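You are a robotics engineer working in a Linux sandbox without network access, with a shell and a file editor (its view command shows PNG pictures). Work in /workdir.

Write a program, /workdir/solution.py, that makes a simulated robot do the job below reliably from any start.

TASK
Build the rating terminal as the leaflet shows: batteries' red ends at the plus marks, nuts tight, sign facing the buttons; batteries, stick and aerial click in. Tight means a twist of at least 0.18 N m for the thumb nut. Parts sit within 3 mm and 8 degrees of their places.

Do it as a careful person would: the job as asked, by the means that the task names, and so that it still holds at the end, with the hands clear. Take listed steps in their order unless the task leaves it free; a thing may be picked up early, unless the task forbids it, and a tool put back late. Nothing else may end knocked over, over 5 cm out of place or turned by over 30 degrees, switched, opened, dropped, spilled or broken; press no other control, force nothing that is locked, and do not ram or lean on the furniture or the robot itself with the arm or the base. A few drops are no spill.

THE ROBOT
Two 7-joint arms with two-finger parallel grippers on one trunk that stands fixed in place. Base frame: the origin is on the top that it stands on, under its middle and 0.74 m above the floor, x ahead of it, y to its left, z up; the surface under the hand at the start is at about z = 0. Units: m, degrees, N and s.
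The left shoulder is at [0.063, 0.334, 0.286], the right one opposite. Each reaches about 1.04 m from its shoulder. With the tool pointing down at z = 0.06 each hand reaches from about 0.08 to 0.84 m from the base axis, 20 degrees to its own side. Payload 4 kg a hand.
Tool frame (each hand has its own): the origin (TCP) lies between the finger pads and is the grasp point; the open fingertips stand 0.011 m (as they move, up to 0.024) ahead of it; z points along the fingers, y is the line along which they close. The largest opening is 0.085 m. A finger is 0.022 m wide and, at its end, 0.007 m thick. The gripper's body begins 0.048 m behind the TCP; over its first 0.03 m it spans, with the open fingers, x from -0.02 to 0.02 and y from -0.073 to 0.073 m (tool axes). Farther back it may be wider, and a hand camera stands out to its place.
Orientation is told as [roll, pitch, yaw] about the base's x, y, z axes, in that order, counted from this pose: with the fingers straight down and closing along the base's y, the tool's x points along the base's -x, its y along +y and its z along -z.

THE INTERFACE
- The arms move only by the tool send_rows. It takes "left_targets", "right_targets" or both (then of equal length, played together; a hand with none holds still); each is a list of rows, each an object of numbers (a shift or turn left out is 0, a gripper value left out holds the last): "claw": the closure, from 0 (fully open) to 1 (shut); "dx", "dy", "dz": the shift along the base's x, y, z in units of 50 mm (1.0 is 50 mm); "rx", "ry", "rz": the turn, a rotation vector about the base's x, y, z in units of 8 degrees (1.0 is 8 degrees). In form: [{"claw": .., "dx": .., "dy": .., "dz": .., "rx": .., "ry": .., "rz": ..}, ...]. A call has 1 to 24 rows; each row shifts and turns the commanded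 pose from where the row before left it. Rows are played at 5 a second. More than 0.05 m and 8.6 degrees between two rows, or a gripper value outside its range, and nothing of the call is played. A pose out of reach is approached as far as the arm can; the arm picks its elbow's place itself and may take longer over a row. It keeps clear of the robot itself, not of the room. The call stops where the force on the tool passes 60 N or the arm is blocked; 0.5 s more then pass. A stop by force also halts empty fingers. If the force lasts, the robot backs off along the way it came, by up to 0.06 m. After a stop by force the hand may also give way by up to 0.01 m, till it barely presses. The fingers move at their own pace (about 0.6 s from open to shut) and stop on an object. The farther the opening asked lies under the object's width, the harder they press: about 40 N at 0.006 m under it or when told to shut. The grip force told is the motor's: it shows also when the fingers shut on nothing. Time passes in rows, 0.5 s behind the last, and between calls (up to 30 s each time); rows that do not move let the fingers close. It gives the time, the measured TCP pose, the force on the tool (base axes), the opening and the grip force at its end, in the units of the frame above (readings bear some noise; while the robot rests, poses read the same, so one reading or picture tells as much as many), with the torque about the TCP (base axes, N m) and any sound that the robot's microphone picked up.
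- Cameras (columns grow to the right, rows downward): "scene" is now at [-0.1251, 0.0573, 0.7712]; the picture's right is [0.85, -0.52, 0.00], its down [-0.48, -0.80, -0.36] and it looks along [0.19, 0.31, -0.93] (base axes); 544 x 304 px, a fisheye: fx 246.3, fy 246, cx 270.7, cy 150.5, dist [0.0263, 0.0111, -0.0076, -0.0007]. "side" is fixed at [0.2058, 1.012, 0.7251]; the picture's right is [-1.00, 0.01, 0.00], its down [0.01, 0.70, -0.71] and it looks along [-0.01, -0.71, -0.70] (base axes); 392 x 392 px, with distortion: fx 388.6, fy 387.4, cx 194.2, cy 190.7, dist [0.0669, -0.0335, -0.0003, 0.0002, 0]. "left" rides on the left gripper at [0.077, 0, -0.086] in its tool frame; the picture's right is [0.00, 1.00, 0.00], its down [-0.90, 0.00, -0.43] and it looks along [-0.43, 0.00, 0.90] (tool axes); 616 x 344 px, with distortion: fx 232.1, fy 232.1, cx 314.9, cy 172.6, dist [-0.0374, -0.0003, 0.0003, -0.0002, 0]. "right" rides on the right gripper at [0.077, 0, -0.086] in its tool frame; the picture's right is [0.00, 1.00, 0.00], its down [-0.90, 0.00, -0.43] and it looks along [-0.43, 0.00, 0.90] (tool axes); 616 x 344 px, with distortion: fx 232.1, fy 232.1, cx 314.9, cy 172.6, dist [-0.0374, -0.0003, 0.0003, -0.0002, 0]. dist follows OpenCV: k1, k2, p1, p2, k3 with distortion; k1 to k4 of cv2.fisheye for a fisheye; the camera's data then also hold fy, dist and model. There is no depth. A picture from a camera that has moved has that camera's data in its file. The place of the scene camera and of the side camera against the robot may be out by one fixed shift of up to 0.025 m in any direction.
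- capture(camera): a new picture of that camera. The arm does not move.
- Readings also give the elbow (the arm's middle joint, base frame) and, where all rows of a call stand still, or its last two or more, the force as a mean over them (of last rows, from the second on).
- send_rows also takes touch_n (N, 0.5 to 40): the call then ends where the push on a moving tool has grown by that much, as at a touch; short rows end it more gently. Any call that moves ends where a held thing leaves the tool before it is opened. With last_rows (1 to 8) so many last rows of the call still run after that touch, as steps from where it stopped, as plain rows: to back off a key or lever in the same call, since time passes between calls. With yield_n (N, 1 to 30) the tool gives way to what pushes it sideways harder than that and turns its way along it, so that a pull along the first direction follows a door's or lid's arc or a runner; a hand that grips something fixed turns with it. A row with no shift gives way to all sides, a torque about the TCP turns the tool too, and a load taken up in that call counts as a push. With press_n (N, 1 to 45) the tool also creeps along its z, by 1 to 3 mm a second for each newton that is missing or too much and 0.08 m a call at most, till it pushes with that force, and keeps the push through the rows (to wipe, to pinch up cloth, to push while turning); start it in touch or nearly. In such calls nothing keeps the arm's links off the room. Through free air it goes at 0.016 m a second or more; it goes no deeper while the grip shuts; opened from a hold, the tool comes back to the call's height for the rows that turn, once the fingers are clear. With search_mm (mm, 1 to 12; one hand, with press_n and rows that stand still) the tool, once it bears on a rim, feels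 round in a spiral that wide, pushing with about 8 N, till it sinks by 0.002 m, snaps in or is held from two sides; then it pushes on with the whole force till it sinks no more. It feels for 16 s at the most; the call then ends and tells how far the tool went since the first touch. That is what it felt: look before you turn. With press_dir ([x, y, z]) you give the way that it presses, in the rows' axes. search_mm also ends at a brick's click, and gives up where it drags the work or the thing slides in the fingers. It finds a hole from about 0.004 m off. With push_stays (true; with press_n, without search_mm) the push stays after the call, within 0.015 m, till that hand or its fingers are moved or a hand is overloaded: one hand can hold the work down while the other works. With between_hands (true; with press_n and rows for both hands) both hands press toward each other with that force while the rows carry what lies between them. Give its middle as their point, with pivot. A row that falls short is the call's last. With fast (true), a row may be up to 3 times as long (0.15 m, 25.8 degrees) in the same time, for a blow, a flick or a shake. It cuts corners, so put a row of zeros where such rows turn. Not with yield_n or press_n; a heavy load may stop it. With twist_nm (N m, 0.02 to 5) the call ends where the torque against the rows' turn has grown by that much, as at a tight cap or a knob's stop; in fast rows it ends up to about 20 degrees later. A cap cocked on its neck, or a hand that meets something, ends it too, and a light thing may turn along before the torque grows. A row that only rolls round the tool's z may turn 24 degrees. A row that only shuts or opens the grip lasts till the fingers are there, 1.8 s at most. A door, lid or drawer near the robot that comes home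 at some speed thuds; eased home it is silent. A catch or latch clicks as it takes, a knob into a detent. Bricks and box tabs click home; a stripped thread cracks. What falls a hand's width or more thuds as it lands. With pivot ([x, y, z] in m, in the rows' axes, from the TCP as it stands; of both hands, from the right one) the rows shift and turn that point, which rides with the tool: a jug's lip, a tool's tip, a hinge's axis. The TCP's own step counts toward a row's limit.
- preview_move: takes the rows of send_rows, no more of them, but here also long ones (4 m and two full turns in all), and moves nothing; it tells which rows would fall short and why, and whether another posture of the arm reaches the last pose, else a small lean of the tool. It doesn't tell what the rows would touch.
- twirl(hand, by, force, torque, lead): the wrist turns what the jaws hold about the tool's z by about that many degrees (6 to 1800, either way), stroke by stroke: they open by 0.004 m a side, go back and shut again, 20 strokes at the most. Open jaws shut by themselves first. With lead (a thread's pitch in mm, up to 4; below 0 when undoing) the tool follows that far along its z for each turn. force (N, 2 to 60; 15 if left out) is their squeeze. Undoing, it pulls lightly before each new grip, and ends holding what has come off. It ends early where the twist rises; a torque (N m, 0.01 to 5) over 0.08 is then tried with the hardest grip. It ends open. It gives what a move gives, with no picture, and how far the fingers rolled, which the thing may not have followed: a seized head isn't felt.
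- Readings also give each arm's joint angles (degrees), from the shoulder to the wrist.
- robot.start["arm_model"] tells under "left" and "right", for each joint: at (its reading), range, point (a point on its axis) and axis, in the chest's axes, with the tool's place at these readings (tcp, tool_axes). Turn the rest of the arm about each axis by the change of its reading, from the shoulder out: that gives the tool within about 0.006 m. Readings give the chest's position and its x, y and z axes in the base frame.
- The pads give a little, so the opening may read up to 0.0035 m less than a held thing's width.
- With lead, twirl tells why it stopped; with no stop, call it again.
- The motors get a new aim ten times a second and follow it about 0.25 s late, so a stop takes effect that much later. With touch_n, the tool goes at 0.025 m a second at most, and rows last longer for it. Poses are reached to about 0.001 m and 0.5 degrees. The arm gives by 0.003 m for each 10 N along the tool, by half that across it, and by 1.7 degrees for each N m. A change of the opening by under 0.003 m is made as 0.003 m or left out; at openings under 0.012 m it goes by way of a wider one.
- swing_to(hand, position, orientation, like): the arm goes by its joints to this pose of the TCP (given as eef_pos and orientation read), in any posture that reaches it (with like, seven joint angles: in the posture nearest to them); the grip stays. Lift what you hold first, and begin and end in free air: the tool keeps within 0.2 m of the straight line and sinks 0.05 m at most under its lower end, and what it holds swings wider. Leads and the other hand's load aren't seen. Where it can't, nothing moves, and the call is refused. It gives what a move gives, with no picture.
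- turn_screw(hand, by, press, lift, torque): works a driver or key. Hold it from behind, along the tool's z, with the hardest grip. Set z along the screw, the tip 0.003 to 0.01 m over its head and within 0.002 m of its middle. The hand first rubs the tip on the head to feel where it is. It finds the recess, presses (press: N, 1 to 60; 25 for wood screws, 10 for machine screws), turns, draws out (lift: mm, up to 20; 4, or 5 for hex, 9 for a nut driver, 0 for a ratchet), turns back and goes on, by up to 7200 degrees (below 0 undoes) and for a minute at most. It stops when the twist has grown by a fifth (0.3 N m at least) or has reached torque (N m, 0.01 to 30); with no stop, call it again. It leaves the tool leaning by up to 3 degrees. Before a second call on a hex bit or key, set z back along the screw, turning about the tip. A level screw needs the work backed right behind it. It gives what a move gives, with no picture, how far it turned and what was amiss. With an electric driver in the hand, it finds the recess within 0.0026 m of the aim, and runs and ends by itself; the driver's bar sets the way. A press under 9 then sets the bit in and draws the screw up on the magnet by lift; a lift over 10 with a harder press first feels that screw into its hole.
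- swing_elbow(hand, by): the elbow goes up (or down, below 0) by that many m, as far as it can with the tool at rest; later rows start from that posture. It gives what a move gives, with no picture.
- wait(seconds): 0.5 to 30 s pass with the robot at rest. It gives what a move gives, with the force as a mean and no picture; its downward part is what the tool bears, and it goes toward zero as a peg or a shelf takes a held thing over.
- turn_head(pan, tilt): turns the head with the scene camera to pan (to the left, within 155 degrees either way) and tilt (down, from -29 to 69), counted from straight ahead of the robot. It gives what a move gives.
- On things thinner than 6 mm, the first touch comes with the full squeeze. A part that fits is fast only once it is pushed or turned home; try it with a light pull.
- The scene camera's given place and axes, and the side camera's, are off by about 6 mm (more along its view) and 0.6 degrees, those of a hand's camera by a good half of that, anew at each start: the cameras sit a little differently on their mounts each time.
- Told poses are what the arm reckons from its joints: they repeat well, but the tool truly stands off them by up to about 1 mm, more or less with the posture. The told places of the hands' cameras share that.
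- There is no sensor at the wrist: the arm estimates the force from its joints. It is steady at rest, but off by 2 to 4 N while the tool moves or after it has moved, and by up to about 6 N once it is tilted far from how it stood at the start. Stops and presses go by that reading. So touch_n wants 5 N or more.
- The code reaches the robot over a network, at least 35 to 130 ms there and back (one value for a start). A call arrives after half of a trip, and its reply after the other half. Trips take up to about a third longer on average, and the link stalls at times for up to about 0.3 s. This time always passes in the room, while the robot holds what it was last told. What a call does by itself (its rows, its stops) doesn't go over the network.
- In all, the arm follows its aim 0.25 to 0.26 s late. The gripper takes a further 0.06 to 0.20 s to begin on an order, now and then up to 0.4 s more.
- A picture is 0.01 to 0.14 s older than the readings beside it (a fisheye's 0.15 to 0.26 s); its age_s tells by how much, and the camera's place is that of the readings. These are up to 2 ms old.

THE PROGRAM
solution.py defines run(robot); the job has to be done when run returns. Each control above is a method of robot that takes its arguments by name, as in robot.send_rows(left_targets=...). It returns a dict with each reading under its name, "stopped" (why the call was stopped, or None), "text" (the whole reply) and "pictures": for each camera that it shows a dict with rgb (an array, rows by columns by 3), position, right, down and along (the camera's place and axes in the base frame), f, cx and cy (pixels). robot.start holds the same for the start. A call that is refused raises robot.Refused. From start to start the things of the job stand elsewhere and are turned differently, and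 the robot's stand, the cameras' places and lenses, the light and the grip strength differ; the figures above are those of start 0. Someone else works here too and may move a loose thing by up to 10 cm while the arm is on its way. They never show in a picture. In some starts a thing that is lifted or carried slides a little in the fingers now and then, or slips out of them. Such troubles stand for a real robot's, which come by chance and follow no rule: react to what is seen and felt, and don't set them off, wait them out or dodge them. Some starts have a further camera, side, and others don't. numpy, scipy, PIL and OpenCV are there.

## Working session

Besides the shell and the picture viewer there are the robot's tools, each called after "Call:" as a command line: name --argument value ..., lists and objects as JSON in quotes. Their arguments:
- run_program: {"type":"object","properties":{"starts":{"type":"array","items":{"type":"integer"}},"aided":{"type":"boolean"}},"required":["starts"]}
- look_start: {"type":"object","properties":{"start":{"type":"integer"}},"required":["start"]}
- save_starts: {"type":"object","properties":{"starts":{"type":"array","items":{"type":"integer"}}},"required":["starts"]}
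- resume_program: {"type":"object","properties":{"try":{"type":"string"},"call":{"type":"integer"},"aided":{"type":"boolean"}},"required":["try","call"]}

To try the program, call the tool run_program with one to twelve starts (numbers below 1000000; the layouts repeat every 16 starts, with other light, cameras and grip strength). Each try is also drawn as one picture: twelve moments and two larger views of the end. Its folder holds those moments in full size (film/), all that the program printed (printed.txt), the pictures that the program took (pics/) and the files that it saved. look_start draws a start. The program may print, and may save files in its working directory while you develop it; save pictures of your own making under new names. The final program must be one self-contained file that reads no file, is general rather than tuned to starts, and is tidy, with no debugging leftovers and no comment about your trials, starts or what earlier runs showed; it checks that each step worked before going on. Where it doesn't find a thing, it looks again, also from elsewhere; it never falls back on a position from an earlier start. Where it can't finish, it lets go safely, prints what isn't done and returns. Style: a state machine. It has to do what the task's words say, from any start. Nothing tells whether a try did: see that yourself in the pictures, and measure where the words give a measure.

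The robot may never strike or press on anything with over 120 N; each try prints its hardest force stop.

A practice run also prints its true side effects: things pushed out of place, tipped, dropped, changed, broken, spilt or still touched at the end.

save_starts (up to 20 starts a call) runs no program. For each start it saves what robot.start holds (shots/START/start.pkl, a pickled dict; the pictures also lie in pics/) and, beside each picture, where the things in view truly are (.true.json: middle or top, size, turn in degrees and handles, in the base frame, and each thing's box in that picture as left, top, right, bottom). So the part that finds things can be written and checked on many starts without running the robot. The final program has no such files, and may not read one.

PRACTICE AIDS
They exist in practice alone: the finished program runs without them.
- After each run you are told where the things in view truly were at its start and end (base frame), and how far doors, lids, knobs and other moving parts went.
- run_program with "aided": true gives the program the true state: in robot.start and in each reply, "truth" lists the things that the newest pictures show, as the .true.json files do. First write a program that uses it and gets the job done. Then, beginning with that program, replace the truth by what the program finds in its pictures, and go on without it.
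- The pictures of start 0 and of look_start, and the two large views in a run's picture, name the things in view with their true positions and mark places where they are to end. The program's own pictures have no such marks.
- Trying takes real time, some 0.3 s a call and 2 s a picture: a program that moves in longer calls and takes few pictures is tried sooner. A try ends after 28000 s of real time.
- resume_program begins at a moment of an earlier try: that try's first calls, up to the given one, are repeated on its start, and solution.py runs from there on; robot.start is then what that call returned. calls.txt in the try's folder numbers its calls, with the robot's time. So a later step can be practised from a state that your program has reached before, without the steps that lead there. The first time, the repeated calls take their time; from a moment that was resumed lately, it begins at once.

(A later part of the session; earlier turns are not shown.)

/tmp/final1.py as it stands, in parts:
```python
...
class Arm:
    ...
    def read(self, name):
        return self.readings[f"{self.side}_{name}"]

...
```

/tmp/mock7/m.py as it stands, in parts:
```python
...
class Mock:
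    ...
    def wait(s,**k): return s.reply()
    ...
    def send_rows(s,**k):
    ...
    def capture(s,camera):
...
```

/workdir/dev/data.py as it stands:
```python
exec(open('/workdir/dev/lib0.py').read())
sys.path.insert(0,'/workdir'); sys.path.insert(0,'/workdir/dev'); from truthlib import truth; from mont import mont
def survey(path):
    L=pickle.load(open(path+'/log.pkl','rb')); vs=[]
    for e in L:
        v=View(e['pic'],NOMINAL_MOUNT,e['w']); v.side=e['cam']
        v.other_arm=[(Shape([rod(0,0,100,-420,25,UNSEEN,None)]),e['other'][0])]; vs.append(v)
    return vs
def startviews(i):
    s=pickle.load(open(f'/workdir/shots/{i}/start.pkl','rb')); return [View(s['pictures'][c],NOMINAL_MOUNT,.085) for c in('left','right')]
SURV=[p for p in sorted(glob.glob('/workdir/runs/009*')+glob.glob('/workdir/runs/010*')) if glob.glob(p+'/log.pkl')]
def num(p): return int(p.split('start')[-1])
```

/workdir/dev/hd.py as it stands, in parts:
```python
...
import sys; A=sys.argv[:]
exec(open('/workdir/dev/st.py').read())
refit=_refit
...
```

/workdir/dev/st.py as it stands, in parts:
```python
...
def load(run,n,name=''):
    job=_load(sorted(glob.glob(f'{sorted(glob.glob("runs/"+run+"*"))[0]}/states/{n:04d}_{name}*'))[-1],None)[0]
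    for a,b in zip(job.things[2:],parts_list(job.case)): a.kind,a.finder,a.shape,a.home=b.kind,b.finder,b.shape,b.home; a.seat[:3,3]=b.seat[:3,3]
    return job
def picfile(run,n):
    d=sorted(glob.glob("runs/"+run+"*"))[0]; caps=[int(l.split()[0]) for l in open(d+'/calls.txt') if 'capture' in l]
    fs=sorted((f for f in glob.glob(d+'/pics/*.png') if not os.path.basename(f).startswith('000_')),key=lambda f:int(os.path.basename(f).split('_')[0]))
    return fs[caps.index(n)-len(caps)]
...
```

Call:
run_program --starts '[112,113,114,115,117,118,119,120,121,123,125,126]'

```text
start 112: the program ran to its end; ended at 1244 s after 676 calls; force stops 0; side effects: none; picture: runs/048_start112/film.png
truly, at the start (base frame, m): terminal case middle [0.303, 0.271, 0.022], turned -71.0 degrees; switch board middle [0.373, 0.578, 0.02], turned -92.0 degrees; face plate middle [0.183, 0.601, 0.024], turned -153.0 degrees; one-star button middle [0.114, -0.076, 0.015], turned -27.0 degrees; two-star button middle [0.145, 0.187, 0.015], turned 175.0 degrees; three-star button middle [0.215, -0.125, 0.02], turned -90.0 degrees; four-star button middle [0.087, 0.032, 0.015], turned 72.0 degrees; five-star button middle [0.215, -0.025, 0.02], turned -90.0 degrees; counter sign middle [0.38, -0.025, 0.05], turned -90.0 degrees; battery middle [0.138, 0.246, 0.007], turned -24.0 degrees; battery middle [0.397, 0.06, 0.019], turned 97.0 degrees; battery middle [0.194, -0.188, 0.007], turned -90.0 degrees; thumb nut middle [0.281, 0.02, 0.019], turned -9.0 degrees; thumb nut middle [0.296, -0.053, 0.019], turned -127.0 degrees; memory stick middle [0.37, 0.065, 0.025], turned -90.0 degrees; aerial middle [0.37, -0.115, 0.052], turned -90.0 degrees
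truly, at the end (base frame, m): terminal case middle [0.302, 0.272, 0.022], turned -71.0 degrees; switch board middle [0.27, 0.26, 0.018], turned -71.0 degrees; face plate middle [0.301, 0.272, 0.04], turned -70.0 degrees; one-star button middle [0.242, 0.339, 0.032], turned 52.0 degrees; two-star button middle [0.256, 0.3, 0.032], turned 179.0 degrees; three-star button middle [0.27, 0.26, 0.032], turned -25.0 degrees; four-star button middle [0.284, 0.22, 0.032], turned 104.0 degrees; five-star button middle [0.298, 0.181, 0.032], turned -86.0 degrees; counter sign middle [0.343, 0.286, 0.073], turned -70.0 degrees; battery middle [0.336, 0.283, 0.019], turned -70.0 degrees; battery middle [0.313, 0.347, 0.019], turned -70.0 degrees; battery middle [0.358, 0.22, 0.019], turned -70.0 degrees; thumb nut middle [0.373, 0.177, 0.041], turned 20.0 degrees; thumb nut middle [0.298, 0.39, 0.041], turned -96.0 degrees; memory stick middle [0.322, 0.351, 0.06], turned -71.0 degrees; aerial middle [0.367, 0.224, 0.078], turned -56.0 degrees
The terminal is built.

start 113: the program ran to its end; ended at 1201 s after 657 calls; force stops 0; side effects: none; picture: runs/048_start113/film.png
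truly, at the start (base frame, m): terminal case middle [0.245, 0.266, 0.022], turned -88.0 degrees; switch board middle [0.308, 0.558, 0.02], turned -116.0 degrees; face plate middle [0.203, 0.642, 0.024], turned -112.0 degrees; one-star button middle [0.083, -0.002, 0.015], turned 107.0 degrees; two-star button middle [0.226, 0.083, 0.02], turned -93.0 degrees; three-star button middle [0.101, -0.161, 0.015], turned -85.0 degrees; four-star button middle [0.224, 0.033, 0.02], turned -93.0 degrees; five-star button middle [0.222, -0.017, 0.02], turned -93.0 degrees; counter sign middle [0.386, -0.024, 0.05], turned -93.0 degrees; battery middle [0.122, 0.116, 0.007], turned -52.0 degrees; battery middle [0.455, -0.046, 0.007], turned 30.0 degrees; battery middle [0.345, 0.069, 0.019], turned -97.0 degrees; thumb nut middle [0.296, 0.056, 0.019], turned -142.0 degrees; thumb nut middle [0.232, -0.11, 0.019], turned -101.0 degrees; memory stick middle [0.381, 0.066, 0.025], turned -93.0 degrees; aerial middle [0.372, -0.114, 0.052], turned -93.0 degrees
truly, at the end (base frame, m): terminal case middle [0.256, 0.264, 0.022], turned -98.0 degrees; switch board middle [0.223, 0.269, 0.018], turned -98.0 degrees; face plate middle [0.256, 0.264, 0.04], turned -98.0 degrees; one-star button middle [0.234, 0.352, 0.032], turned 54.0 degrees; two-star button middle [0.228, 0.311, 0.032], turned -85.0 degrees; three-star button middle [0.223, 0.269, 0.032], turned 133.0 degrees; four-star button middle [0.217, 0.228, 0.032], turned -86.0 degrees; five-star button middle [0.211, 0.186, 0.032], turned -85.0 degrees; counter sign middle [0.303, 0.257, 0.074], turned -98.0 degrees; battery middle [0.283, 0.193, 0.019], turned -97.0 degrees; battery middle [0.292, 0.259, 0.019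], turned -99.0 degrees; battery middle [0.301, 0.325, 0.019], turned -98.0 degrees; thumb nut middle [0.276, 0.147, 0.041], turned 167.0 degrees; thumb nut middle [0.307, 0.371, 0.041], turned 58.0 degrees; memory stick middle [0.311, 0.323, 0.06], turned -98.0 degrees; aerial middle [0.292, 0.191, 0.078], turned -56.0 degrees
The terminal is built.

start 114: the program ran to its end; ended at 1220 s after 656 calls; force stops 0; side effects: none; picture: runs/048_start114/film.png
truly, at the start (base frame, m): terminal case middle [0.253, 0.193, 0.022], turned 11.0 degrees; switch board middle [0.356, 0.427, 0.02], turned -75.0 degrees; face plate middle [0.227, 0.464, 0.023], turned 107.0 degrees; one-star button middle [0.169, -0.078, 0.015], turned 69.0 degrees; two-star button middle [0.236, -0.061, 0.02], turned -90.0 degrees; three-star button middle [0.196, -0.251, 0.015], turned 166.0 degrees; four-star button middle [0.236, -0.111, 0.02], turned -90.0 degrees; five-star button middle [0.236, -0.161, 0.02], turned -90.0 degrees; counter sign middle [0.401, -0.16, 0.05], turned -90.0 degrees; battery middle [0.128, -0.029, 0.007], turned 24.0 degrees; battery middle [0.117, -0.225, 0.007], turned 34.0 degrees; battery middle [0.353, -0.317, 0.007], turned -18.0 degrees; thumb nut middle [0.344, -0.116, 0.019], turned -90.0 degrees; thumb nut middle [0.305, -0.231, 0.019], turned 25.0 degrees; memory stick middle [0.391, -0.071, 0.025], turned -90.0 degrees; aerial middle [0.391, -0.251, 0.052], turned -90.0 degrees
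truly, at the end (base frame, m): terminal case middle [0.25, 0.182, 0.022], turned 20.0 degrees; switch board middle [0.261, 0.151, 0.018], turned -160.0 degrees; face plate middle [0.249, 0.182, 0.04], turned 21.0 degrees; one-star button middle [0.183, 0.122, 0.032], turned 76.0 degrees; two-star button middle [0.222, 0.136, 0.032], turned -84.0 degrees; three-star button middle [0.261, 0.151, 0.032], turned 162.0 degrees; four-star button middle [0.3, 0.165, 0.032], turned -57.0 degrees; five-star button middle [0.34, 0.179, 0.032], turned -25.0 degrees; counter sign middle [0.232, 0.227, 0.073], turned 21.0 degrees; battery middle [0.3, 0.239, 0.019], turned 20.0 degrees; battery middle [0.174, 0.193, 0.019], turned 21.0 degrees; battery middle [0.237, 0.216, 0.019], turned 21.0 degrees; thumb nut middle [0.131, 0.177, 0.041], turned -52.0 degrees; thumb nut middle [0.343, 0.255, 0.041], turned 147.0 degrees; memory stick middle [0.171, 0.201, 0.06], turned 21.0 degrees; aerial middle [0.296, 0.249, 0.078], turned -36.0 degrees
The terminal is built.

start 115: the program ran to its end; ended at 1296 s after 744 calls; force stops 0; side effects: none; picture: runs/048_start115/film.png
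truly, at the start (base frame, m): terminal case middle [0.242, 0.405, 0.022], turned -100.0 degrees; switch board middle [0.396, 0.703, 0.02], turned -89.0 degrees; face plate middle [0.209, 0.75, 0.025], turned -172.0 degrees; one-star button middle [0.215, 0.025, 0.02], turned -90.0 degrees; two-star button middle [0.107, 0.253, 0.015], turned 16.0 degrees; three-star button middle [0.088, -0.053, 0.015], turned -139.0 degrees; four-star button middle [0.215, 0.125, 0.02], turned -90.0 degrees; five-star button middle [0.025, 0.151, 0.015], turned 33.0 degrees; counter sign middle [0.38, 0.075, 0.05], turned -90.0 degrees; battery middle [0.412, 0.267, 0.007], turned -107.0 degrees; battery middle [0.368, 0.337, 0.007], turned -83.0 degrees; battery middle [0.452, 0.032, 0.007], turned -25.0 degrees; thumb nut middle [0.323, 0.12, 0.019], turned -90.0 degrees; thumb nut middle [0.326, -0.021, 0.019], turned -106.0 degrees; memory stick middle [0.37, 0.165, 0.025], turned -90.0 degrees; aerial middle [0.37, -0.015, 0.052], turned -90.0 degrees
truly, at the end (base frame, m): terminal case middle [0.242, 0.405, 0.022], turned -100.0 degrees; switch board middle [0.209, 0.411, 0.018], turned -100.0 degrees; face plate middle [0.242, 0.405, 0.04], turned -100.0 degrees; one-star button middle [0.223, 0.494, 0.032], turned 64.0 degrees; two-star button middle [0.216, 0.452, 0.032], turned 125.0 degrees; three-star button middle [0.209, 0.411, 0.032], turned -14.0 degrees; four-star button middle [0.201, 0.37, 0.032], turned -115.0 degrees; five-star button middle [0.194, 0.329, 0.032], turned 23.0 degrees; counter sign middle [0.288, 0.397, 0.074], turned -100.0 degrees; battery middle [0.289, 0.464, 0.019], turned -102.0 degrees; battery middle [0.266, 0.332, 0.019],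 turned -101.0 degrees; battery middle [0.277, 0.398, 0.02], turned -101.0 degrees; thumb nut middle [0.258, 0.287, 0.041], turned -96.0 degrees; thumb nut middle [0.297, 0.51, 0.041], turned -100.0 degrees; memory stick middle [0.3, 0.464, 0.06], turned -100.0 degrees; aerial middle [0.276, 0.331, 0.078], turned 5.0 degrees
The terminal is built.

start 117: the program ran to its end; ended at 1727 s after 940 calls; force stops 0; side effects: none; picture: runs/048_start117/film.png
truly, at the start (base frame, m): terminal case middle [0.32, 0.218, 0.022], turned 73.0 degrees; switch board middle [0.348, 0.581, 0.02], turned -76.0 degrees; face plate middle [0.225, 0.551, 0.024], turned -76.0 degrees; one-star button middle [0.215, -0.125, 0.02], turned -90.0 degrees; two-star button middle [0.121, 0.106, 0.015], turned 30.0 degrees; three-star button middle [0.287, -0.288, 0.015], turned -73.0 degrees; four-star button middle [0.173, -0.033, 0.015], turned 96.0 degrees; five-star button middle [0.126, -0.088, 0.015], turned 70.0 degrees; counter sign middle [0.38, -0.075, 0.05], turned -90.0 degrees; battery middle [0.123, -0.212, 0.007], turned 158.0 degrees; battery middle [0.302, 0.021, 0.019], turned 41.0 degrees; battery middle [0.455, -0.143, 0.007], turned 129.0 degrees; thumb nut middle [0.346, -0.056, 0.019], turned 29.0 degrees; thumb nut middle [0.291, -0.222, 0.007], turned -170.0 degrees; memory stick middle [0.37, 0.015, 0.025], turned -90.0 degrees; aerial middle [0.37, -0.165, 0.052], turned -90.0 degrees
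truly, at the end (base frame, m): terminal case middle [0.325, 0.189, 0.022], turned 18.0 degrees; switch board middle [0.335, 0.157, 0.018], turned -162.0 degrees; face plate middle [0.325, 0.189, 0.04], turned 18.0 degrees; one-star button middle [0.255, 0.131, 0.032], turned -106.0 degrees; two-star button middle [0.295, 0.144, 0.032], turned 8.0 degrees; three-star button middle [0.335, 0.157, 0.032], turned -84.0 degrees; four-star button middle [0.375, 0.17, 0.032], turned -15.0 degrees; five-star button middle [0.415, 0.183, 0.032], turned 142.0 degrees; counter sign middle [0.311, 0.231, 0.073], turned 18.0 degrees; battery middle [0.377, 0.244, 0.019], turned 18.0 degrees; battery middle [0.25, 0.203, 0.019], turned 17.0 degrees; battery middle [0.313, 0.223, 0.019], turned 17.0 degrees; thumb nut middle [0.206, 0.189, 0.041], turned -1.0 degrees; thumb nut middle [0.421, 0.258, 0.041], turned 78.0 degrees; memory stick middle [0.246, 0.212, 0.06], turned -163.0 degrees; aerial middle [0.374, 0.253, 0.078], turned -57.0 degrees
The terminal is built.

start 118: the program ran to its end; ended at 1193 s after 659 calls; force stops 0; side effects: none; picture: runs/048_start118/film.png
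truly, at the start (base frame, m): terminal case middle [0.302, 0.067, 0.022], turned 101.0 degrees; switch board middle [0.449, 0.421, 0.02], turned -79.0 degrees; face plate middle [0.267, 0.409, 0.024], turned 180.0 degrees; one-star button middle [0.215, -0.275, 0.02], turned -90.0 degrees; two-star button middle [0.137, 0.014, 0.015], turned -168.0 degrees; three-star button middle [0.046, -0.171, 0.015], turned 70.0 degrees; four-star button middle [0.176, -0.173, 0.015], turned -146.0 degrees; five-star button middle [0.107, -0.162, 0.015], turned -179.0 degrees; counter sign middle [0.38, -0.225, 0.05], turned -90.0 degrees; battery middle [0.3, -0.217, 0.019], turned 179.0 degrees; battery middle [0.316, -0.394, 0.007], turned 1.0 degrees; battery middle [0.444, -0.234, 0.007], turned -124.0 degrees; thumb nut middle [0.271, -0.12, 0.019], turned -106.0 degrees; thumb nut middle [0.315, -0.279, 0.019], turned 136.0 degrees; memory stick middle [0.37, -0.135, 0.025], turned -90.0 degrees; aerial middle [0.37, -0.315, 0.052], turned -90.0 degrees
truly, at the end (base frame, m): terminal case middle [0.302, 0.066, 0.022], turned 101.0 degrees; switch board middle [0.335, 0.073, 0.018], turned -79.0 degrees; face plate middle [0.302, 0.066, 0.04], turned 101.0 degrees; one-star button middle [0.351, -0.01, 0.032], turned -65.0 degrees; two-star button middle [0.344, 0.032, 0.032], turned -173.0 degrees; three-star button middle [0.335, 0.073, 0.032], turned 21.0 degrees; four-star button middle [0.327, 0.114, 0.032], turned 0.0 degrees; five-star button middle [0.32, 0.155, 0.032], turned -154.0 degrees; counter sign middle [0.258, 0.058, 0.074], turned 101.0 degrees; battery middle [0.28, -0.006, 0.019], turned 100.0 degrees; battery middle [0.267, 0.06, 0.019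], turned 101.0 degrees; battery middle [0.255, 0.125, 0.019], turned 102.0 degrees; thumb nut middle [0.246, 0.171, 0.041], turned -158.0 degrees; thumb nut middle [0.288, -0.051, 0.041], turned 137.0 degrees; memory stick middle [0.27, -0.007, 0.06], turned 101.0 degrees; aerial middle [0.245, 0.123, 0.078], turned -19.0 degrees
The terminal is built.

start 119: the program ran to its end; ended at 1385 s after 754 calls; force stops 0; side effects: none; picture: runs/048_start119/film.png
truly, at the start (base frame, m): terminal case middle [0.275, 0.289, 0.022], turned 0.0 degrees; switch board middle [0.325, 0.546, 0.02], turned -112.0 degrees; face plate middle [0.208, 0.594, 0.024], turned -112.0 degrees; one-star button middle [0.102, -0.066, 0.015], turned -143.0 degrees; two-star button middle [0.267, 0.084, 0.015], turned 73.0 degrees; three-star button middle [0.091, -0.162, 0.015], turned -67.0 degrees; four-star button middle [0.054, 0.119, 0.015], turned 106.0 degrees; five-star button middle [0.221, -0.054, 0.02], turned -91.0 degrees; counter sign middle [0.386, -0.055, 0.05], turned -91.0 degrees; battery middle [0.236, -0.201, 0.007], turned -6.0 degrees; battery middle [0.455, -0.134, 0.007], turned 93.0 degrees; battery middle [0.481, -0.064, 0.007], turned 105.0 degrees; thumb nut middle [0.33, -0.01, 0.019], turned -91.0 degrees; thumb nut middle [0.356, -0.092, 0.019], turned -15.0 degrees; memory stick middle [0.377, 0.035, 0.025], turned -91.0 degrees; aerial middle [0.376, -0.145, 0.052], turned -91.0 degrees
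truly, at the end (base frame, m): terminal case middle [0.314, 0.248, 0.022], turned -24.0 degrees; switch board middle [0.3, 0.217, 0.018], turned 156.0 degrees; face plate middle [0.314, 0.247, 0.04], turned -24.0 degrees; one-star button middle [0.223, 0.25, 0.032], turned 178.0 degrees; two-star button middle [0.262, 0.233, 0.032], turned -38.0 degrees; three-star button middle [0.3, 0.217, 0.032], turned -46.0 degrees; four-star button middle [0.339, 0.2, 0.032], turned 37.0 degrees; five-star button middle [0.377, 0.183, 0.032], turned -72.0 degrees; counter sign middle [0.333, 0.288, 0.074], turned -24.0 degrees; battery middle [0.267, 0.307, 0.019], turned -23.0 degrees; battery middle [0.39, 0.254, 0.019], turned -24.0 degrees; battery middle [0.328, 0.281, 0.019], turned -24.0 degrees; thumb nut middle [0.225, 0.326, 0.041], turned -124.0 degrees; thumb nut middle [0.432, 0.235, 0.041], turned -169.0 degrees; memory stick middle [0.272, 0.316, 0.06], turned -23.0 degrees; aerial middle [0.394, 0.262, 0.078], turned -10.0 degrees
The terminal is built.

start 120: the program ran to its end; ended at 1273 s after 690 calls; force stops 0; side effects: none; picture: runs/048_start120/film.png
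truly, at the start (base frame, m): terminal case middle [0.245, 0.167, 0.022], turned -94.0 degrees; switch board middle [0.347, 0.507, 0.02], turned -86.0 degrees; face plate middle [0.173, 0.565, 0.023], turned 121.0 degrees; one-star button middle [0.202, -0.243, 0.015], turned 13.0 degrees; two-star button middle [0.102, -0.009, 0.015], turned 130.0 degrees; three-star button middle [0.354, -0.305, 0.015], turned -130.0 degrees; four-star button middle [0.23, -0.077, 0.02], turned -86.0 degrees; five-star button middle [0.07, -0.111, 0.015], turned -94.0 degrees; counter sign middle [0.398, -0.116, 0.05], turned -86.0 degrees; battery middle [0.245, -0.017, 0.019], turned -172.0 degrees; battery middle [0.124, 0.037, 0.007], turned 24.0 degrees; battery middle [0.466, -0.184, 0.007], turned -101.0 degrees; thumb nut middle [0.338, -0.075, 0.019], turned -86.0 degrees; thumb nut middle [0.37, -0.156, 0.019], turned -164.0 degrees; memory stick middle [0.382, -0.027, 0.025], turned -86.0 degrees; aerial middle [0.394, -0.207, 0.052], turned -86.0 degrees
truly, at the end (base frame, m): terminal case middle [0.245, 0.167, 0.022], turned -94.0 degrees; switch board middle [0.211, 0.169, 0.018], turned -94.0 degrees; face plate middle [0.245, 0.167, 0.04], turned -94.0 degrees; one-star button middle [0.216, 0.253, 0.032], turned -22.0 degrees; two-star button middle [0.214, 0.211, 0.032], turned -174.0 degrees; three-star button middle [0.211, 0.169, 0.032], turned -75.0 degrees; four-star button middle [0.208, 0.127, 0.032], turned -75.0 degrees; five-star button middle [0.205, 0.085, 0.032], turned 165.0 degrees; counter sign middle [0.289, 0.164, 0.073], turned -94.0 degrees; battery middle [0.285, 0.232, 0.019], turned -94.0 degrees; battery middle [0.281, 0.165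, 0.019], turned -93.0 degrees; battery middle [0.276, 0.098, 0.019], turned -95.0 degrees; thumb nut middle [0.288, 0.278, 0.041], turned -85.0 degrees; thumb nut middle [0.273, 0.052, 0.041], turned -135.0 degrees; memory stick middle [0.296, 0.232, 0.06], turned -93.0 degrees; aerial middle [0.287, 0.097, 0.078], turned -45.0 degrees
The terminal is built.

start 121: the program ran to its end; ended at 1225 s after 674 calls; force stops 0; side effects: none; picture: runs/048_start121/film.png
truly, at the start (base frame, m): terminal case middle [0.293, 0.235, 0.022], turned 85.0 degrees; switch board middle [0.345, 0.547, 0.02], turned -78.0 degrees; face plate middle [0.164, 0.565, 0.025], turned -169.0 degrees; one-star button middle [0.132, -0.146, 0.016], turned -33.0 degrees; two-star button middle [0.134, 0.033, 0.016], turned 163.0 degrees; three-star button middle [0.386, -0.267, 0.015], turned 64.0 degrees; four-star button middle [0.169, -0.025, 0.02], turned -91.0 degrees; five-star button middle [0.168, -0.075, 0.02], turned -91.0 degrees; counter sign middle [0.333, -0.077, 0.05], turned -91.0 degrees; battery middle [0.198, -0.243, 0.007], turned -153.0 degrees; battery middle [0.257, -0.187, 0.019], turned 174.0 degrees; battery middle [0.169, 0.142, 0.007], turned -20.0 degrees; thumb nut middle [0.277, -0.032, 0.019], turned -91.0 degrees; thumb nut middle [0.276, -0.122, 0.019], turned -91.0 degrees; memory stick middle [0.325, 0.013, 0.025], turned -91.0 degrees; aerial middle [0.322, -0.167, 0.052], turned -91.0 degrees
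truly, at the end (base frame, m): terminal case middle [0.292, 0.225, 0.022], turned 96.0 degrees; switch board middle [0.326, 0.228, 0.018], turned -84.0 degrees; face plate middle [0.293, 0.224, 0.04], turned 96.0 degrees; one-star button middle [0.335, 0.145, 0.032], turned 125.0 degrees; two-star button middle [0.331, 0.187, 0.032], turned -131.0 degrees; three-star button middle [0.326, 0.228, 0.032], turned 131.0 degrees; four-star button middle [0.322, 0.27, 0.032], turned -85.0 degrees; five-star button middle [0.317, 0.312, 0.032], turned 36.0 degrees; counter sign middle [0.249, 0.22, 0.073], turned 96.0 degrees; battery middle [0.249, 0.287, 0.019], turned 96.0 degrees; battery middle [0.264, 0.154, 0.019], turned 96.0 degrees; battery middle [0.256, 0.221, 0.019], turned 96.0 degrees; thumb nut middle [0.244, 0.333, 0.041], turned 102.0 degrees; thumb nut middle [0.269, 0.108, 0.041], turned -54.0 degrees; memory stick middle [0.255, 0.152, 0.06], turned 96.0 degrees; aerial middle [0.24, 0.285, 0.078], turned -55.0 degrees
The terminal is built.

start 123: the program ran to its end; ended at 1150 s after 651 calls; force stops 0; side effects: none; picture: runs/048_start123/film.png
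truly, at the start (base frame, m): terminal case middle [0.269, 0.263, 0.022], turned -96.0 degrees; switch board middle [0.313, 0.621, 0.02], turned -77.0 degrees; face plate middle [0.117, 0.61, 0.024], turned -44.0 degrees; one-star button middle [0.215, -0.075, 0.02], turned -90.0 degrees; two-star button middle [0.09, 0.135, 0.015], turned -52.0 degrees; three-star button middle [0.146, -0.118, 0.015], turned 88.0 degrees; four-star button middle [0.215, 0.025, 0.02], turned -90.0 degrees; five-star button middle [0.074, 0.045, 0.015], turned 83.0 degrees; counter sign middle [0.38, -0.025, 0.05], turned -90.0 degrees; battery middle [0.42, -0.142, 0.013], turned 153.0 degrees; battery middle [0.437, -0.091, 0.007], turned -45.0 degrees; battery middle [0.308, -0.18, 0.007], turned 76.0 degrees; thumb nut middle [0.323, 0.02, 0.019], turned -90.0 degrees; thumb nut middle [0.301, -0.103, 0.019], turned 51.0 degrees; memory stick middle [0.37, 0.065, 0.025], turned -90.0 degrees; aerial middle [0.37, -0.115, 0.052], turned -90.0 degrees
truly, at the end (base frame, m): terminal case middle [0.268, 0.264, 0.022], turned -96.0 degrees; switch board middle [0.235, 0.267, 0.018], turned -96.0 degrees; face plate middle [0.269, 0.264, 0.04], turned -96.0 degrees; one-star button middle [0.244, 0.351, 0.032], turned 40.0 degrees; two-star button middle [0.239, 0.309, 0.032], turned -73.0 degrees; three-star button middle [0.235, 0.268, 0.032], turned 141.0 degrees; four-star button middle [0.23, 0.226, 0.032], turned -81.0 degrees; five-star button middle [0.226, 0.184, 0.032], turned 93.0 degrees; counter sign middle [0.313, 0.259, 0.073], turned -96.0 degrees; battery middle [0.304, 0.26, 0.019], turned -95.0 degrees; battery middle [0.297, 0.193, 0.02], turned -95.0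 degrees; battery middle [0.311, 0.326, 0.019], turned -95.0 degrees; thumb nut middle [0.292, 0.147, 0.041], turned -103.0 degrees; thumb nut middle [0.316, 0.372, 0.041], turned 131.0 degrees; memory stick middle [0.322, 0.326, 0.06], turned -96.0 degrees; aerial middle [0.307, 0.193, 0.078], turned -51.0 degrees
The terminal is built.

start 125: the program ran to its end; ended at 1363 s after 774 calls; force stops 0; side effects: none; picture: runs/048_start125/film.png
truly, at the start (base frame, m): terminal case middle [0.281, 0.27, 0.022], turned -84.0 degrees; switch board middle [0.321, 0.583, 0.02], turned -98.0 degrees; face plate middle [0.195, 0.601, 0.024], turned -98.0 degrees; one-star button middle [0.233, -0.101, 0.02], turned -90.0 degrees; two-star button middle [0.064, 0.191, 0.015], turned -126.0 degrees; three-star button middle [0.122, -0.09, 0.015], turned -127.0 degrees; four-star button middle [0.234, -0.001, 0.02], turned -90.0 degrees; five-star button middle [0.043, 0.097, 0.015], turned -51.0 degrees; counter sign middle [0.398, -0.052, 0.05], turned -90.0 degrees; battery middle [0.471, 0.058, 0.007], turned 94.0 degrees; battery middle [0.158, -0.191, 0.007], turned -127.0 degrees; battery middle [0.152, 0.077, 0.007], turned -126.0 degrees; thumb nut middle [0.348, 0.086, 0.012], turned 179.0 degrees; thumb nut middle [0.341, -0.097, 0.019], turned -90.0 degrees; memory stick middle [0.389, 0.038, 0.025], turned -90.0 degrees; aerial middle [0.388, -0.142, 0.052], turned -90.0 degrees
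truly, at the end (base frame, m): terminal case middle [0.281, 0.27, 0.022], turned -84.0 degrees; switch board middle [0.246, 0.266, 0.018], turned -84.0 degrees; face plate middle [0.28, 0.27, 0.04], turned -84.0 degrees; one-star button middle [0.238, 0.35, 0.032], turned 155.0 degrees; two-star button middle [0.242, 0.308, 0.032], turned -89.0 degrees; three-star button middle [0.246, 0.266, 0.032], turned -108.0 degrees; four-star button middle [0.251, 0.225, 0.032], turned -84.0 degrees; five-star button middle [0.255, 0.183, 0.032], turned -76.0 degrees; counter sign middle [0.326, 0.275, 0.074], turned -84.0 degrees; battery middle [0.316, 0.274, 0.02], turned -85.0 degrees; battery middle [0.309, 0.341, 0.019], turned -84.0 degrees; battery middle [0.324, 0.208, 0.019], turned -85.0 degrees; thumb nut middle [0.328, 0.162, 0.041], turned -68.0 degrees; thumb nut middle [0.304, 0.386, 0.041], turned 148.0 degrees; memory stick middle [0.319, 0.342, 0.06], turned -84.0 degrees; aerial middle [0.333, 0.208, 0.078], turned -54.0 degrees
The terminal is built.

start 126: the program ran to its end; ended at 2094 s after 1217 calls; force stops 0; side effects: none; picture: runs/048_start126/film.png
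truly, at the start (base frame, m): terminal case middle [0.252, 0.167, 0.022], turned -91.0 degrees; switch board middle [0.362, 0.482, 0.02], turned -85.0 degrees; face plate middle [0.235, 0.471, 0.024], turned -85.0 degrees; one-star button middle [0.21, -0.26, 0.016], turned 8.0 degrees; two-star button middle [0.039, 0.121, 0.015], turned 122.0 degrees; three-star button middle [0.178, -0.323, 0.015], turned -170.0 degrees; four-star button middle [0.215, -0.075, 0.02], turned -90.0 degrees; five-star button middle [0.07, -0.128, 0.015], turned 123.0 degrees; counter sign middle [0.38, -0.125, 0.05], turned -90.0 degrees; battery middle [0.455, -0.133, 0.007], turned -131.0 degrees; battery middle [0.467, -0.08, 0.007], turned 67.0 degrees; battery middle [0.128, -0.093, 0.007], turned 104.0 degrees; thumb nut middle [0.317, -0.065, 0.019], turned 11.0 degrees; thumb nut middle [0.291, -0.214, 0.019], turned 92.0 degrees; memory stick middle [0.37, -0.035, 0.025], turned -90.0 degrees; aerial middle [0.37, -0.215, 0.052], turned -90.0 degrees
truly, at the end (base frame, m): terminal case middle [0.253, 0.167, 0.022], turned -91.0 degrees; switch board middle [0.219, 0.167, 0.018], turned -91.0 degrees; face plate middle [0.253, 0.166, 0.04], turned -91.0 degrees; one-star button middle [0.22, 0.251, 0.032], turned -110.0 degrees; two-star button middle [0.219, 0.209, 0.032], turned 107.0 degrees; three-star button middle [0.219, 0.167, 0.032], turned 56.0 degrees; four-star button middle [0.218, 0.125, 0.032], turned -76.0 degrees; five-star button middle [0.218, 0.083, 0.032], turned 137.0 degrees; counter sign middle [0.299, 0.165, 0.074], turned -91.0 degrees; battery middle [0.289, 0.166, 0.019], turned -92.0 degrees; battery middle [0.288, 0.099, 0.019], turned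 -92.0 degrees; battery middle [0.289, 0.233, 0.019], turned -91.0 degrees; thumb nut middle [0.29, 0.279, 0.041], turned 21.0 degrees; thumb nut middle [0.287, 0.053, 0.041], turned 110.0 degrees; memory stick middle [0.3, 0.233, 0.06], turned -89.0 degrees; aerial middle [0.298, 0.098, 0.078], turned -45.0 degrees
The terminal is built.
```

View /workdir/runs/048_start117/film.png

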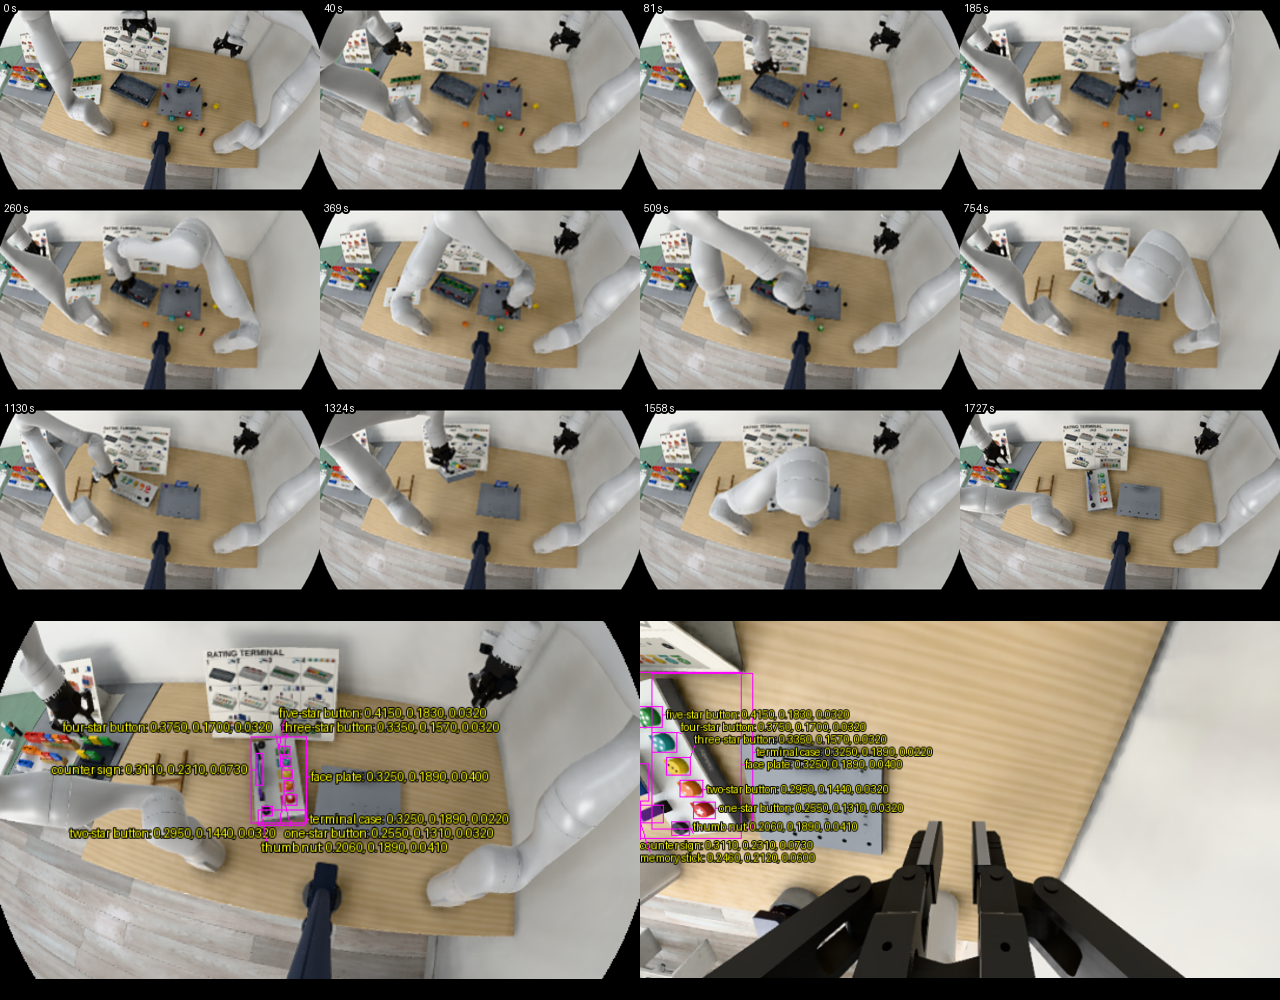

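```bash
cd /workdir; ls runs/048_start117; head -c 600 runs/048_start117/calls.txt; echo; wc -l runs/048_start117/calls.txt; ls runs/048_start117/pics | wc -l
```

```text
calls.txt
film
film.png
pics
printed.txt
solution.py
1 1.3 s send_rows
2 2.6 s send_rows
3 2.8 s preview_move
4 8.2 s send_rows
5 10.5 s send_rows
6 11.3 s send_rows
7 12.7 s swing_to
8 12.8 s preview_move
9 18.2 s send_rows
10 18.3 s capture
11 19.8 s swing_to
12 21.1 s swing_to
13 21.3 s preview_move
14 23.2 s send_rows
15 23.4 s capture
16 23.6 s preview_move
17 26.0 s send_rows
18 26.1 s capture
19 26.5 s preview_move
20 28.3 s send_rows
21 28.4 s capture
22 30.9 s swing_to
23 32.5 s swing_to
24 32.6 s preview_move
25 33.8 s send_rows
26 34.6 s send_rows
27 34.8 s preview_move
28 37.2 s send_rows
29 37.4 s capture
30 37.5 s preview_move
31 4
940 runs/048_start117/calls.txt
354
```

```bash
cd /workdir; awk '$2>1190 && $2<1420' runs/048_start117/calls.txt | awk '{printf "%s:%s:%s ", $1,$2,substr($4,1,4)}'; echo; cat > /tmp/c.py <<'E'
exec(open('/workdir/dev/st.py').read())
run='048_start117'
caps=[(int(l.split()[0]),float(l.split()[1])) for l in open('runs/'+run+'/calls.txt') if 'capture' in l]
ims=[]
for n,t in caps:
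    if 1215<t<1400:
        f=picfile(run,n); im=cv2.resize(cv2.imread(f),None,fx=.5,fy=.5,interpolation=cv2.INTER_AREA); p=json.load(open(f[:-3]+'json'))
        cv2.putText(im,f'{n} {t:.0f}s {f.split("_")[-1][0]} z{p["position"][2]:.2f}',(3,14),0,.5,(0,255,255),1); ims.append(im)
print(len(ims)); ims=ims[:30]; ims+=[ims[0]*0]*(-len(ims)%5)
cv2.imwrite('/tmp/t.png',np.vstack([np.hstack(ims[i:i+5]) for i in range(0,len(ims),5)]))
E
python /tmp/c.py
```

```text
590:1190.2:send 591:1191.4:send 592:1192.2:send 593:1193.0:send 594:1194.1:send 595:1195.3:send 596:1196.1:send 597:1197.0:send 598:1198.0:send 599:1199.0:send 600:1199.9:send 601:1200.7:send 602:1201.7:send 603:1202.8:send 604:1203.6:send 605:1204.4:send 606:1205.4:send 607:1207.7:send 608:1214.6:swin 609:1216.0:send 610:1216.2:prev 611:1221.1:send 612:1221.2:capt 613:1221.4:prev 614:1222.6:send 615:1222.8:capt 616:1225.3:send 617:1225.5:prev 618:1226.3:send 619:1227.1:send 620:1229.2:send 621:1230.4:send 622:1230.5:capt 623:1231.9:send 624:1232.7:send 625:1232.9:capt 626:1233.2:prev 627:1238.4:send 628:1238.5:capt 629:1239.6:send 630:1241.2:send 631:1241.3:capt 632:1242.3:send 633:1243.3:send 634:1244.9:send 635:1246.1:send 636:1257.0:send 637:1258.7:send 638:1260.3:send 639:1261.9:send 640:1262.8:send 641:1263.6:send 642:1264.4:send 643:1266.0:wait 644:1267.5:send 645:1267.6:capt 646:1269.1:prev 647:1270.0:send 648:1270.1:capt 649:1274.8:wait 650:1276.3:send 651:1276.5:prev 652:1281.3:send 653:1281.5:capt 654:1281.7:prev 655:1285.6:send 656:1285.8:capt 657:1290.9:wait 658:1291.0:prev 659:1293.3:send 660:1293.5:capt 661:1293.6:prev 662:1296.9:send 663:1297.0:capt 664:1303.5:wait 665:1303.6:prev 666:1307.4:send 667:1307.6:capt 668:1307.8:prev 669:1310.9:send 670:1311.0:capt 671:1316.8:wait 672:1316.9:prev 673:1320.4:send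 674:1320.5:capt 675:1320.7:prev 676:1323.8:send 677:1323.9:capt 678:1328.8:wait 679:1328.9:prev 680:1332.0:send 681:1332.1:capt 682:1332.3:prev 683:1335.3:send 684:1335.4:capt 685:1340.7:wait 686:1340.9:prev 687:1344.1:send 688:1344.3:capt 689:1344.4:prev 690:1347.5:send 691:1347.7:capt 692:1352.4:wait 693:1352.6:prev 694:1356.2:send 695:1356.4:capt 696:1356.5:prev 697:1359.8:send 698:1359.9:capt 699:1365.2:wait 700:1365.4:prev 701:1368.6:send 702:1368.8:capt 703:1368.9:prev 704:1372.0:send 705:1372.1:capt 706:1375.5:capt 707:1376.3:prev 708:1378.0:send 709:1378.1:capt 710:1380.4:send 711:1381.8:send 712:1382.0:capt 713:1382.9:send 714:1383.9:send 715:1386.7:send 716:1401.0:send 717:1402.6:send 718:1404.2:send 719:1405.9:send 720:1406.7:send 721:1407.5:send 722:1408.3:send 723:1410.0:wait 724:1411.4:send 725:1412.9:swin 726:1414.2:swin 727:1414.4:prev 728:1417.8:send 729:1417.9:capt 730:1418.1:prev 
27
```

View /tmp/t.png

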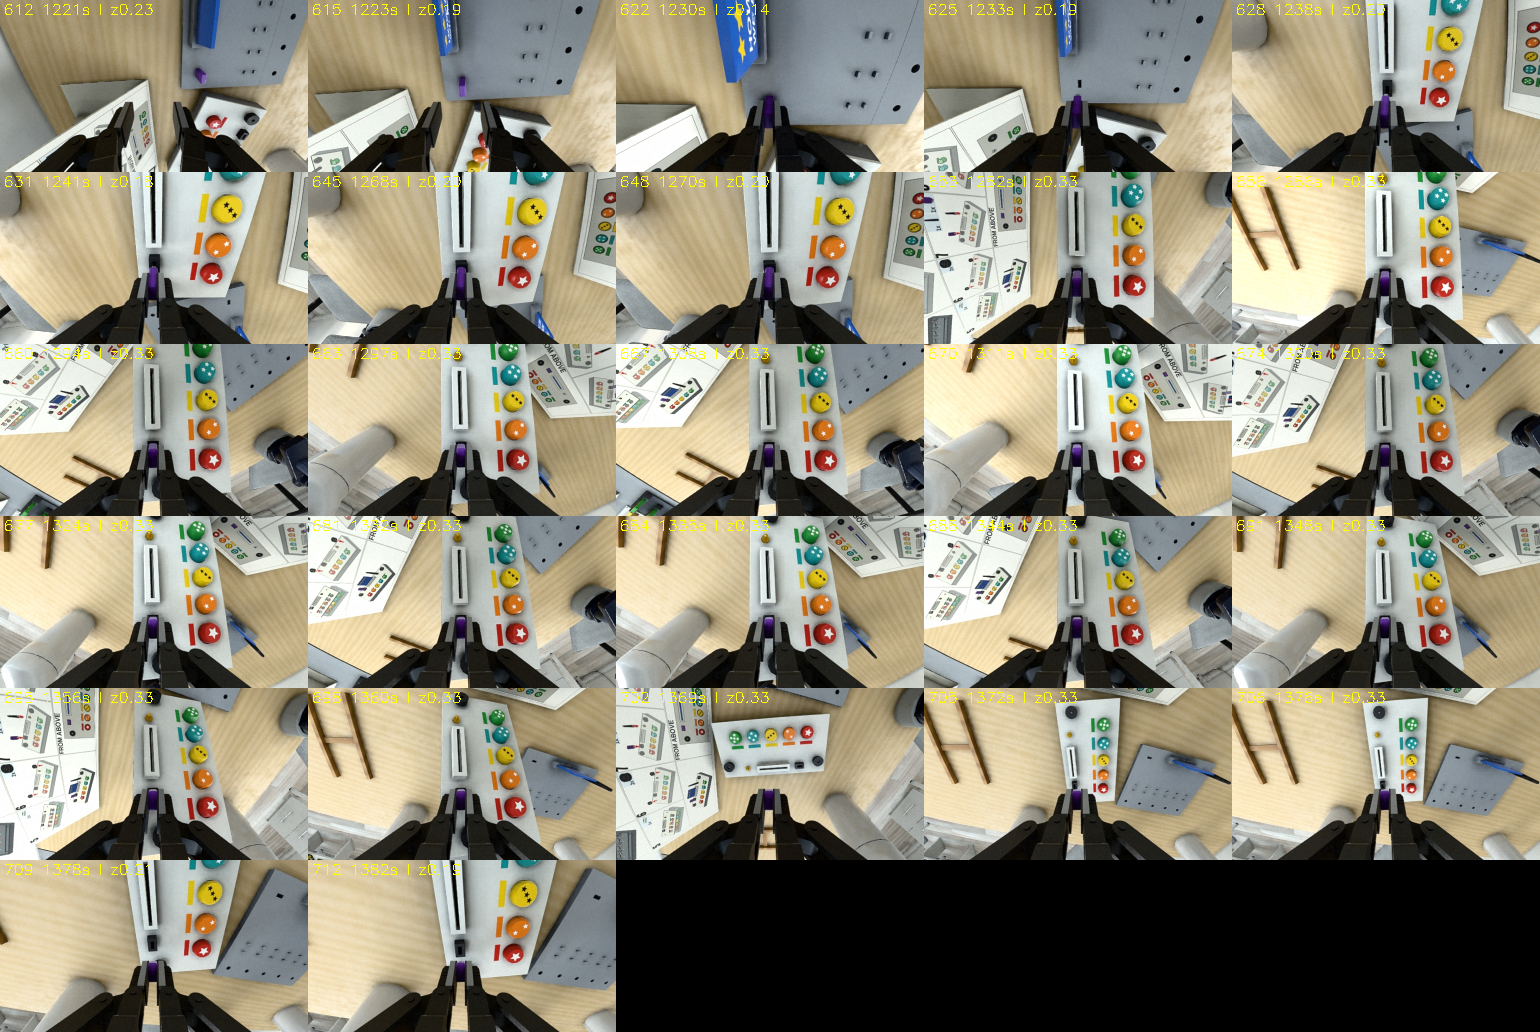

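```bash
cd /workdir; cat > solution.py <<'E'
import numpy as np
def run(robot):
    s=robot.start
    side='left' if s['left_grip_width']<0.012 and s['left_eef_pos'][2]<0.15 else 'right'
    def show(tag,r):
        extra=[l for l in r['text'].split('\n') if l.startswith(('heard','stopped','the '))]
        print(tag,np.round(np.array(r[side+'_eef_pos'])*1e3,1),r[side+'_orientation'],'F',r[side+'_wrist_force'],'M',r[side+'_torque'],'w',r[side+'_grip_width'],[e[:90] for e in extra])
    def truth():
        r=robot.capture(camera=side)
        for t in r.get('truth',[]):
            if any(k in t['name'] for k in('stick','plate')): print('   ',t['name'],t['centre'],t.get('yaw'),t.get('tilt'))
    def send(tag,rows,**k):
        r=robot.send_rows(**{side+'_targets':rows},**k); show(tag,r); return r
    show('start',s); truth(); show('wait',robot.wait(seconds=1))
    send('feel',[{'dz':-0.028}]*10,touch_n=6); truth()
    P=dict(press_dir=[0,0,-1])
    send('p7',[{'dz':0}]*3,press_n=7,**P)
    send('search',[{'dz':0}]*3,press_n=10,search_mm=3.5,**P); truth()
    for n in (25,36,45): send(f'p{n}',[{'dz':0}]*5,press_n=n,**P); truth()
    for k in range(8):
        send('up',[{'dz':0.06}]); show('  wait',robot.wait(seconds=.5))
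    truth()
E
cp runs/048_start117/solution.py /tmp/final1_check.py; cmp /tmp/final1.py /tmp/final1_check.py && echo same
```

```text
same
```

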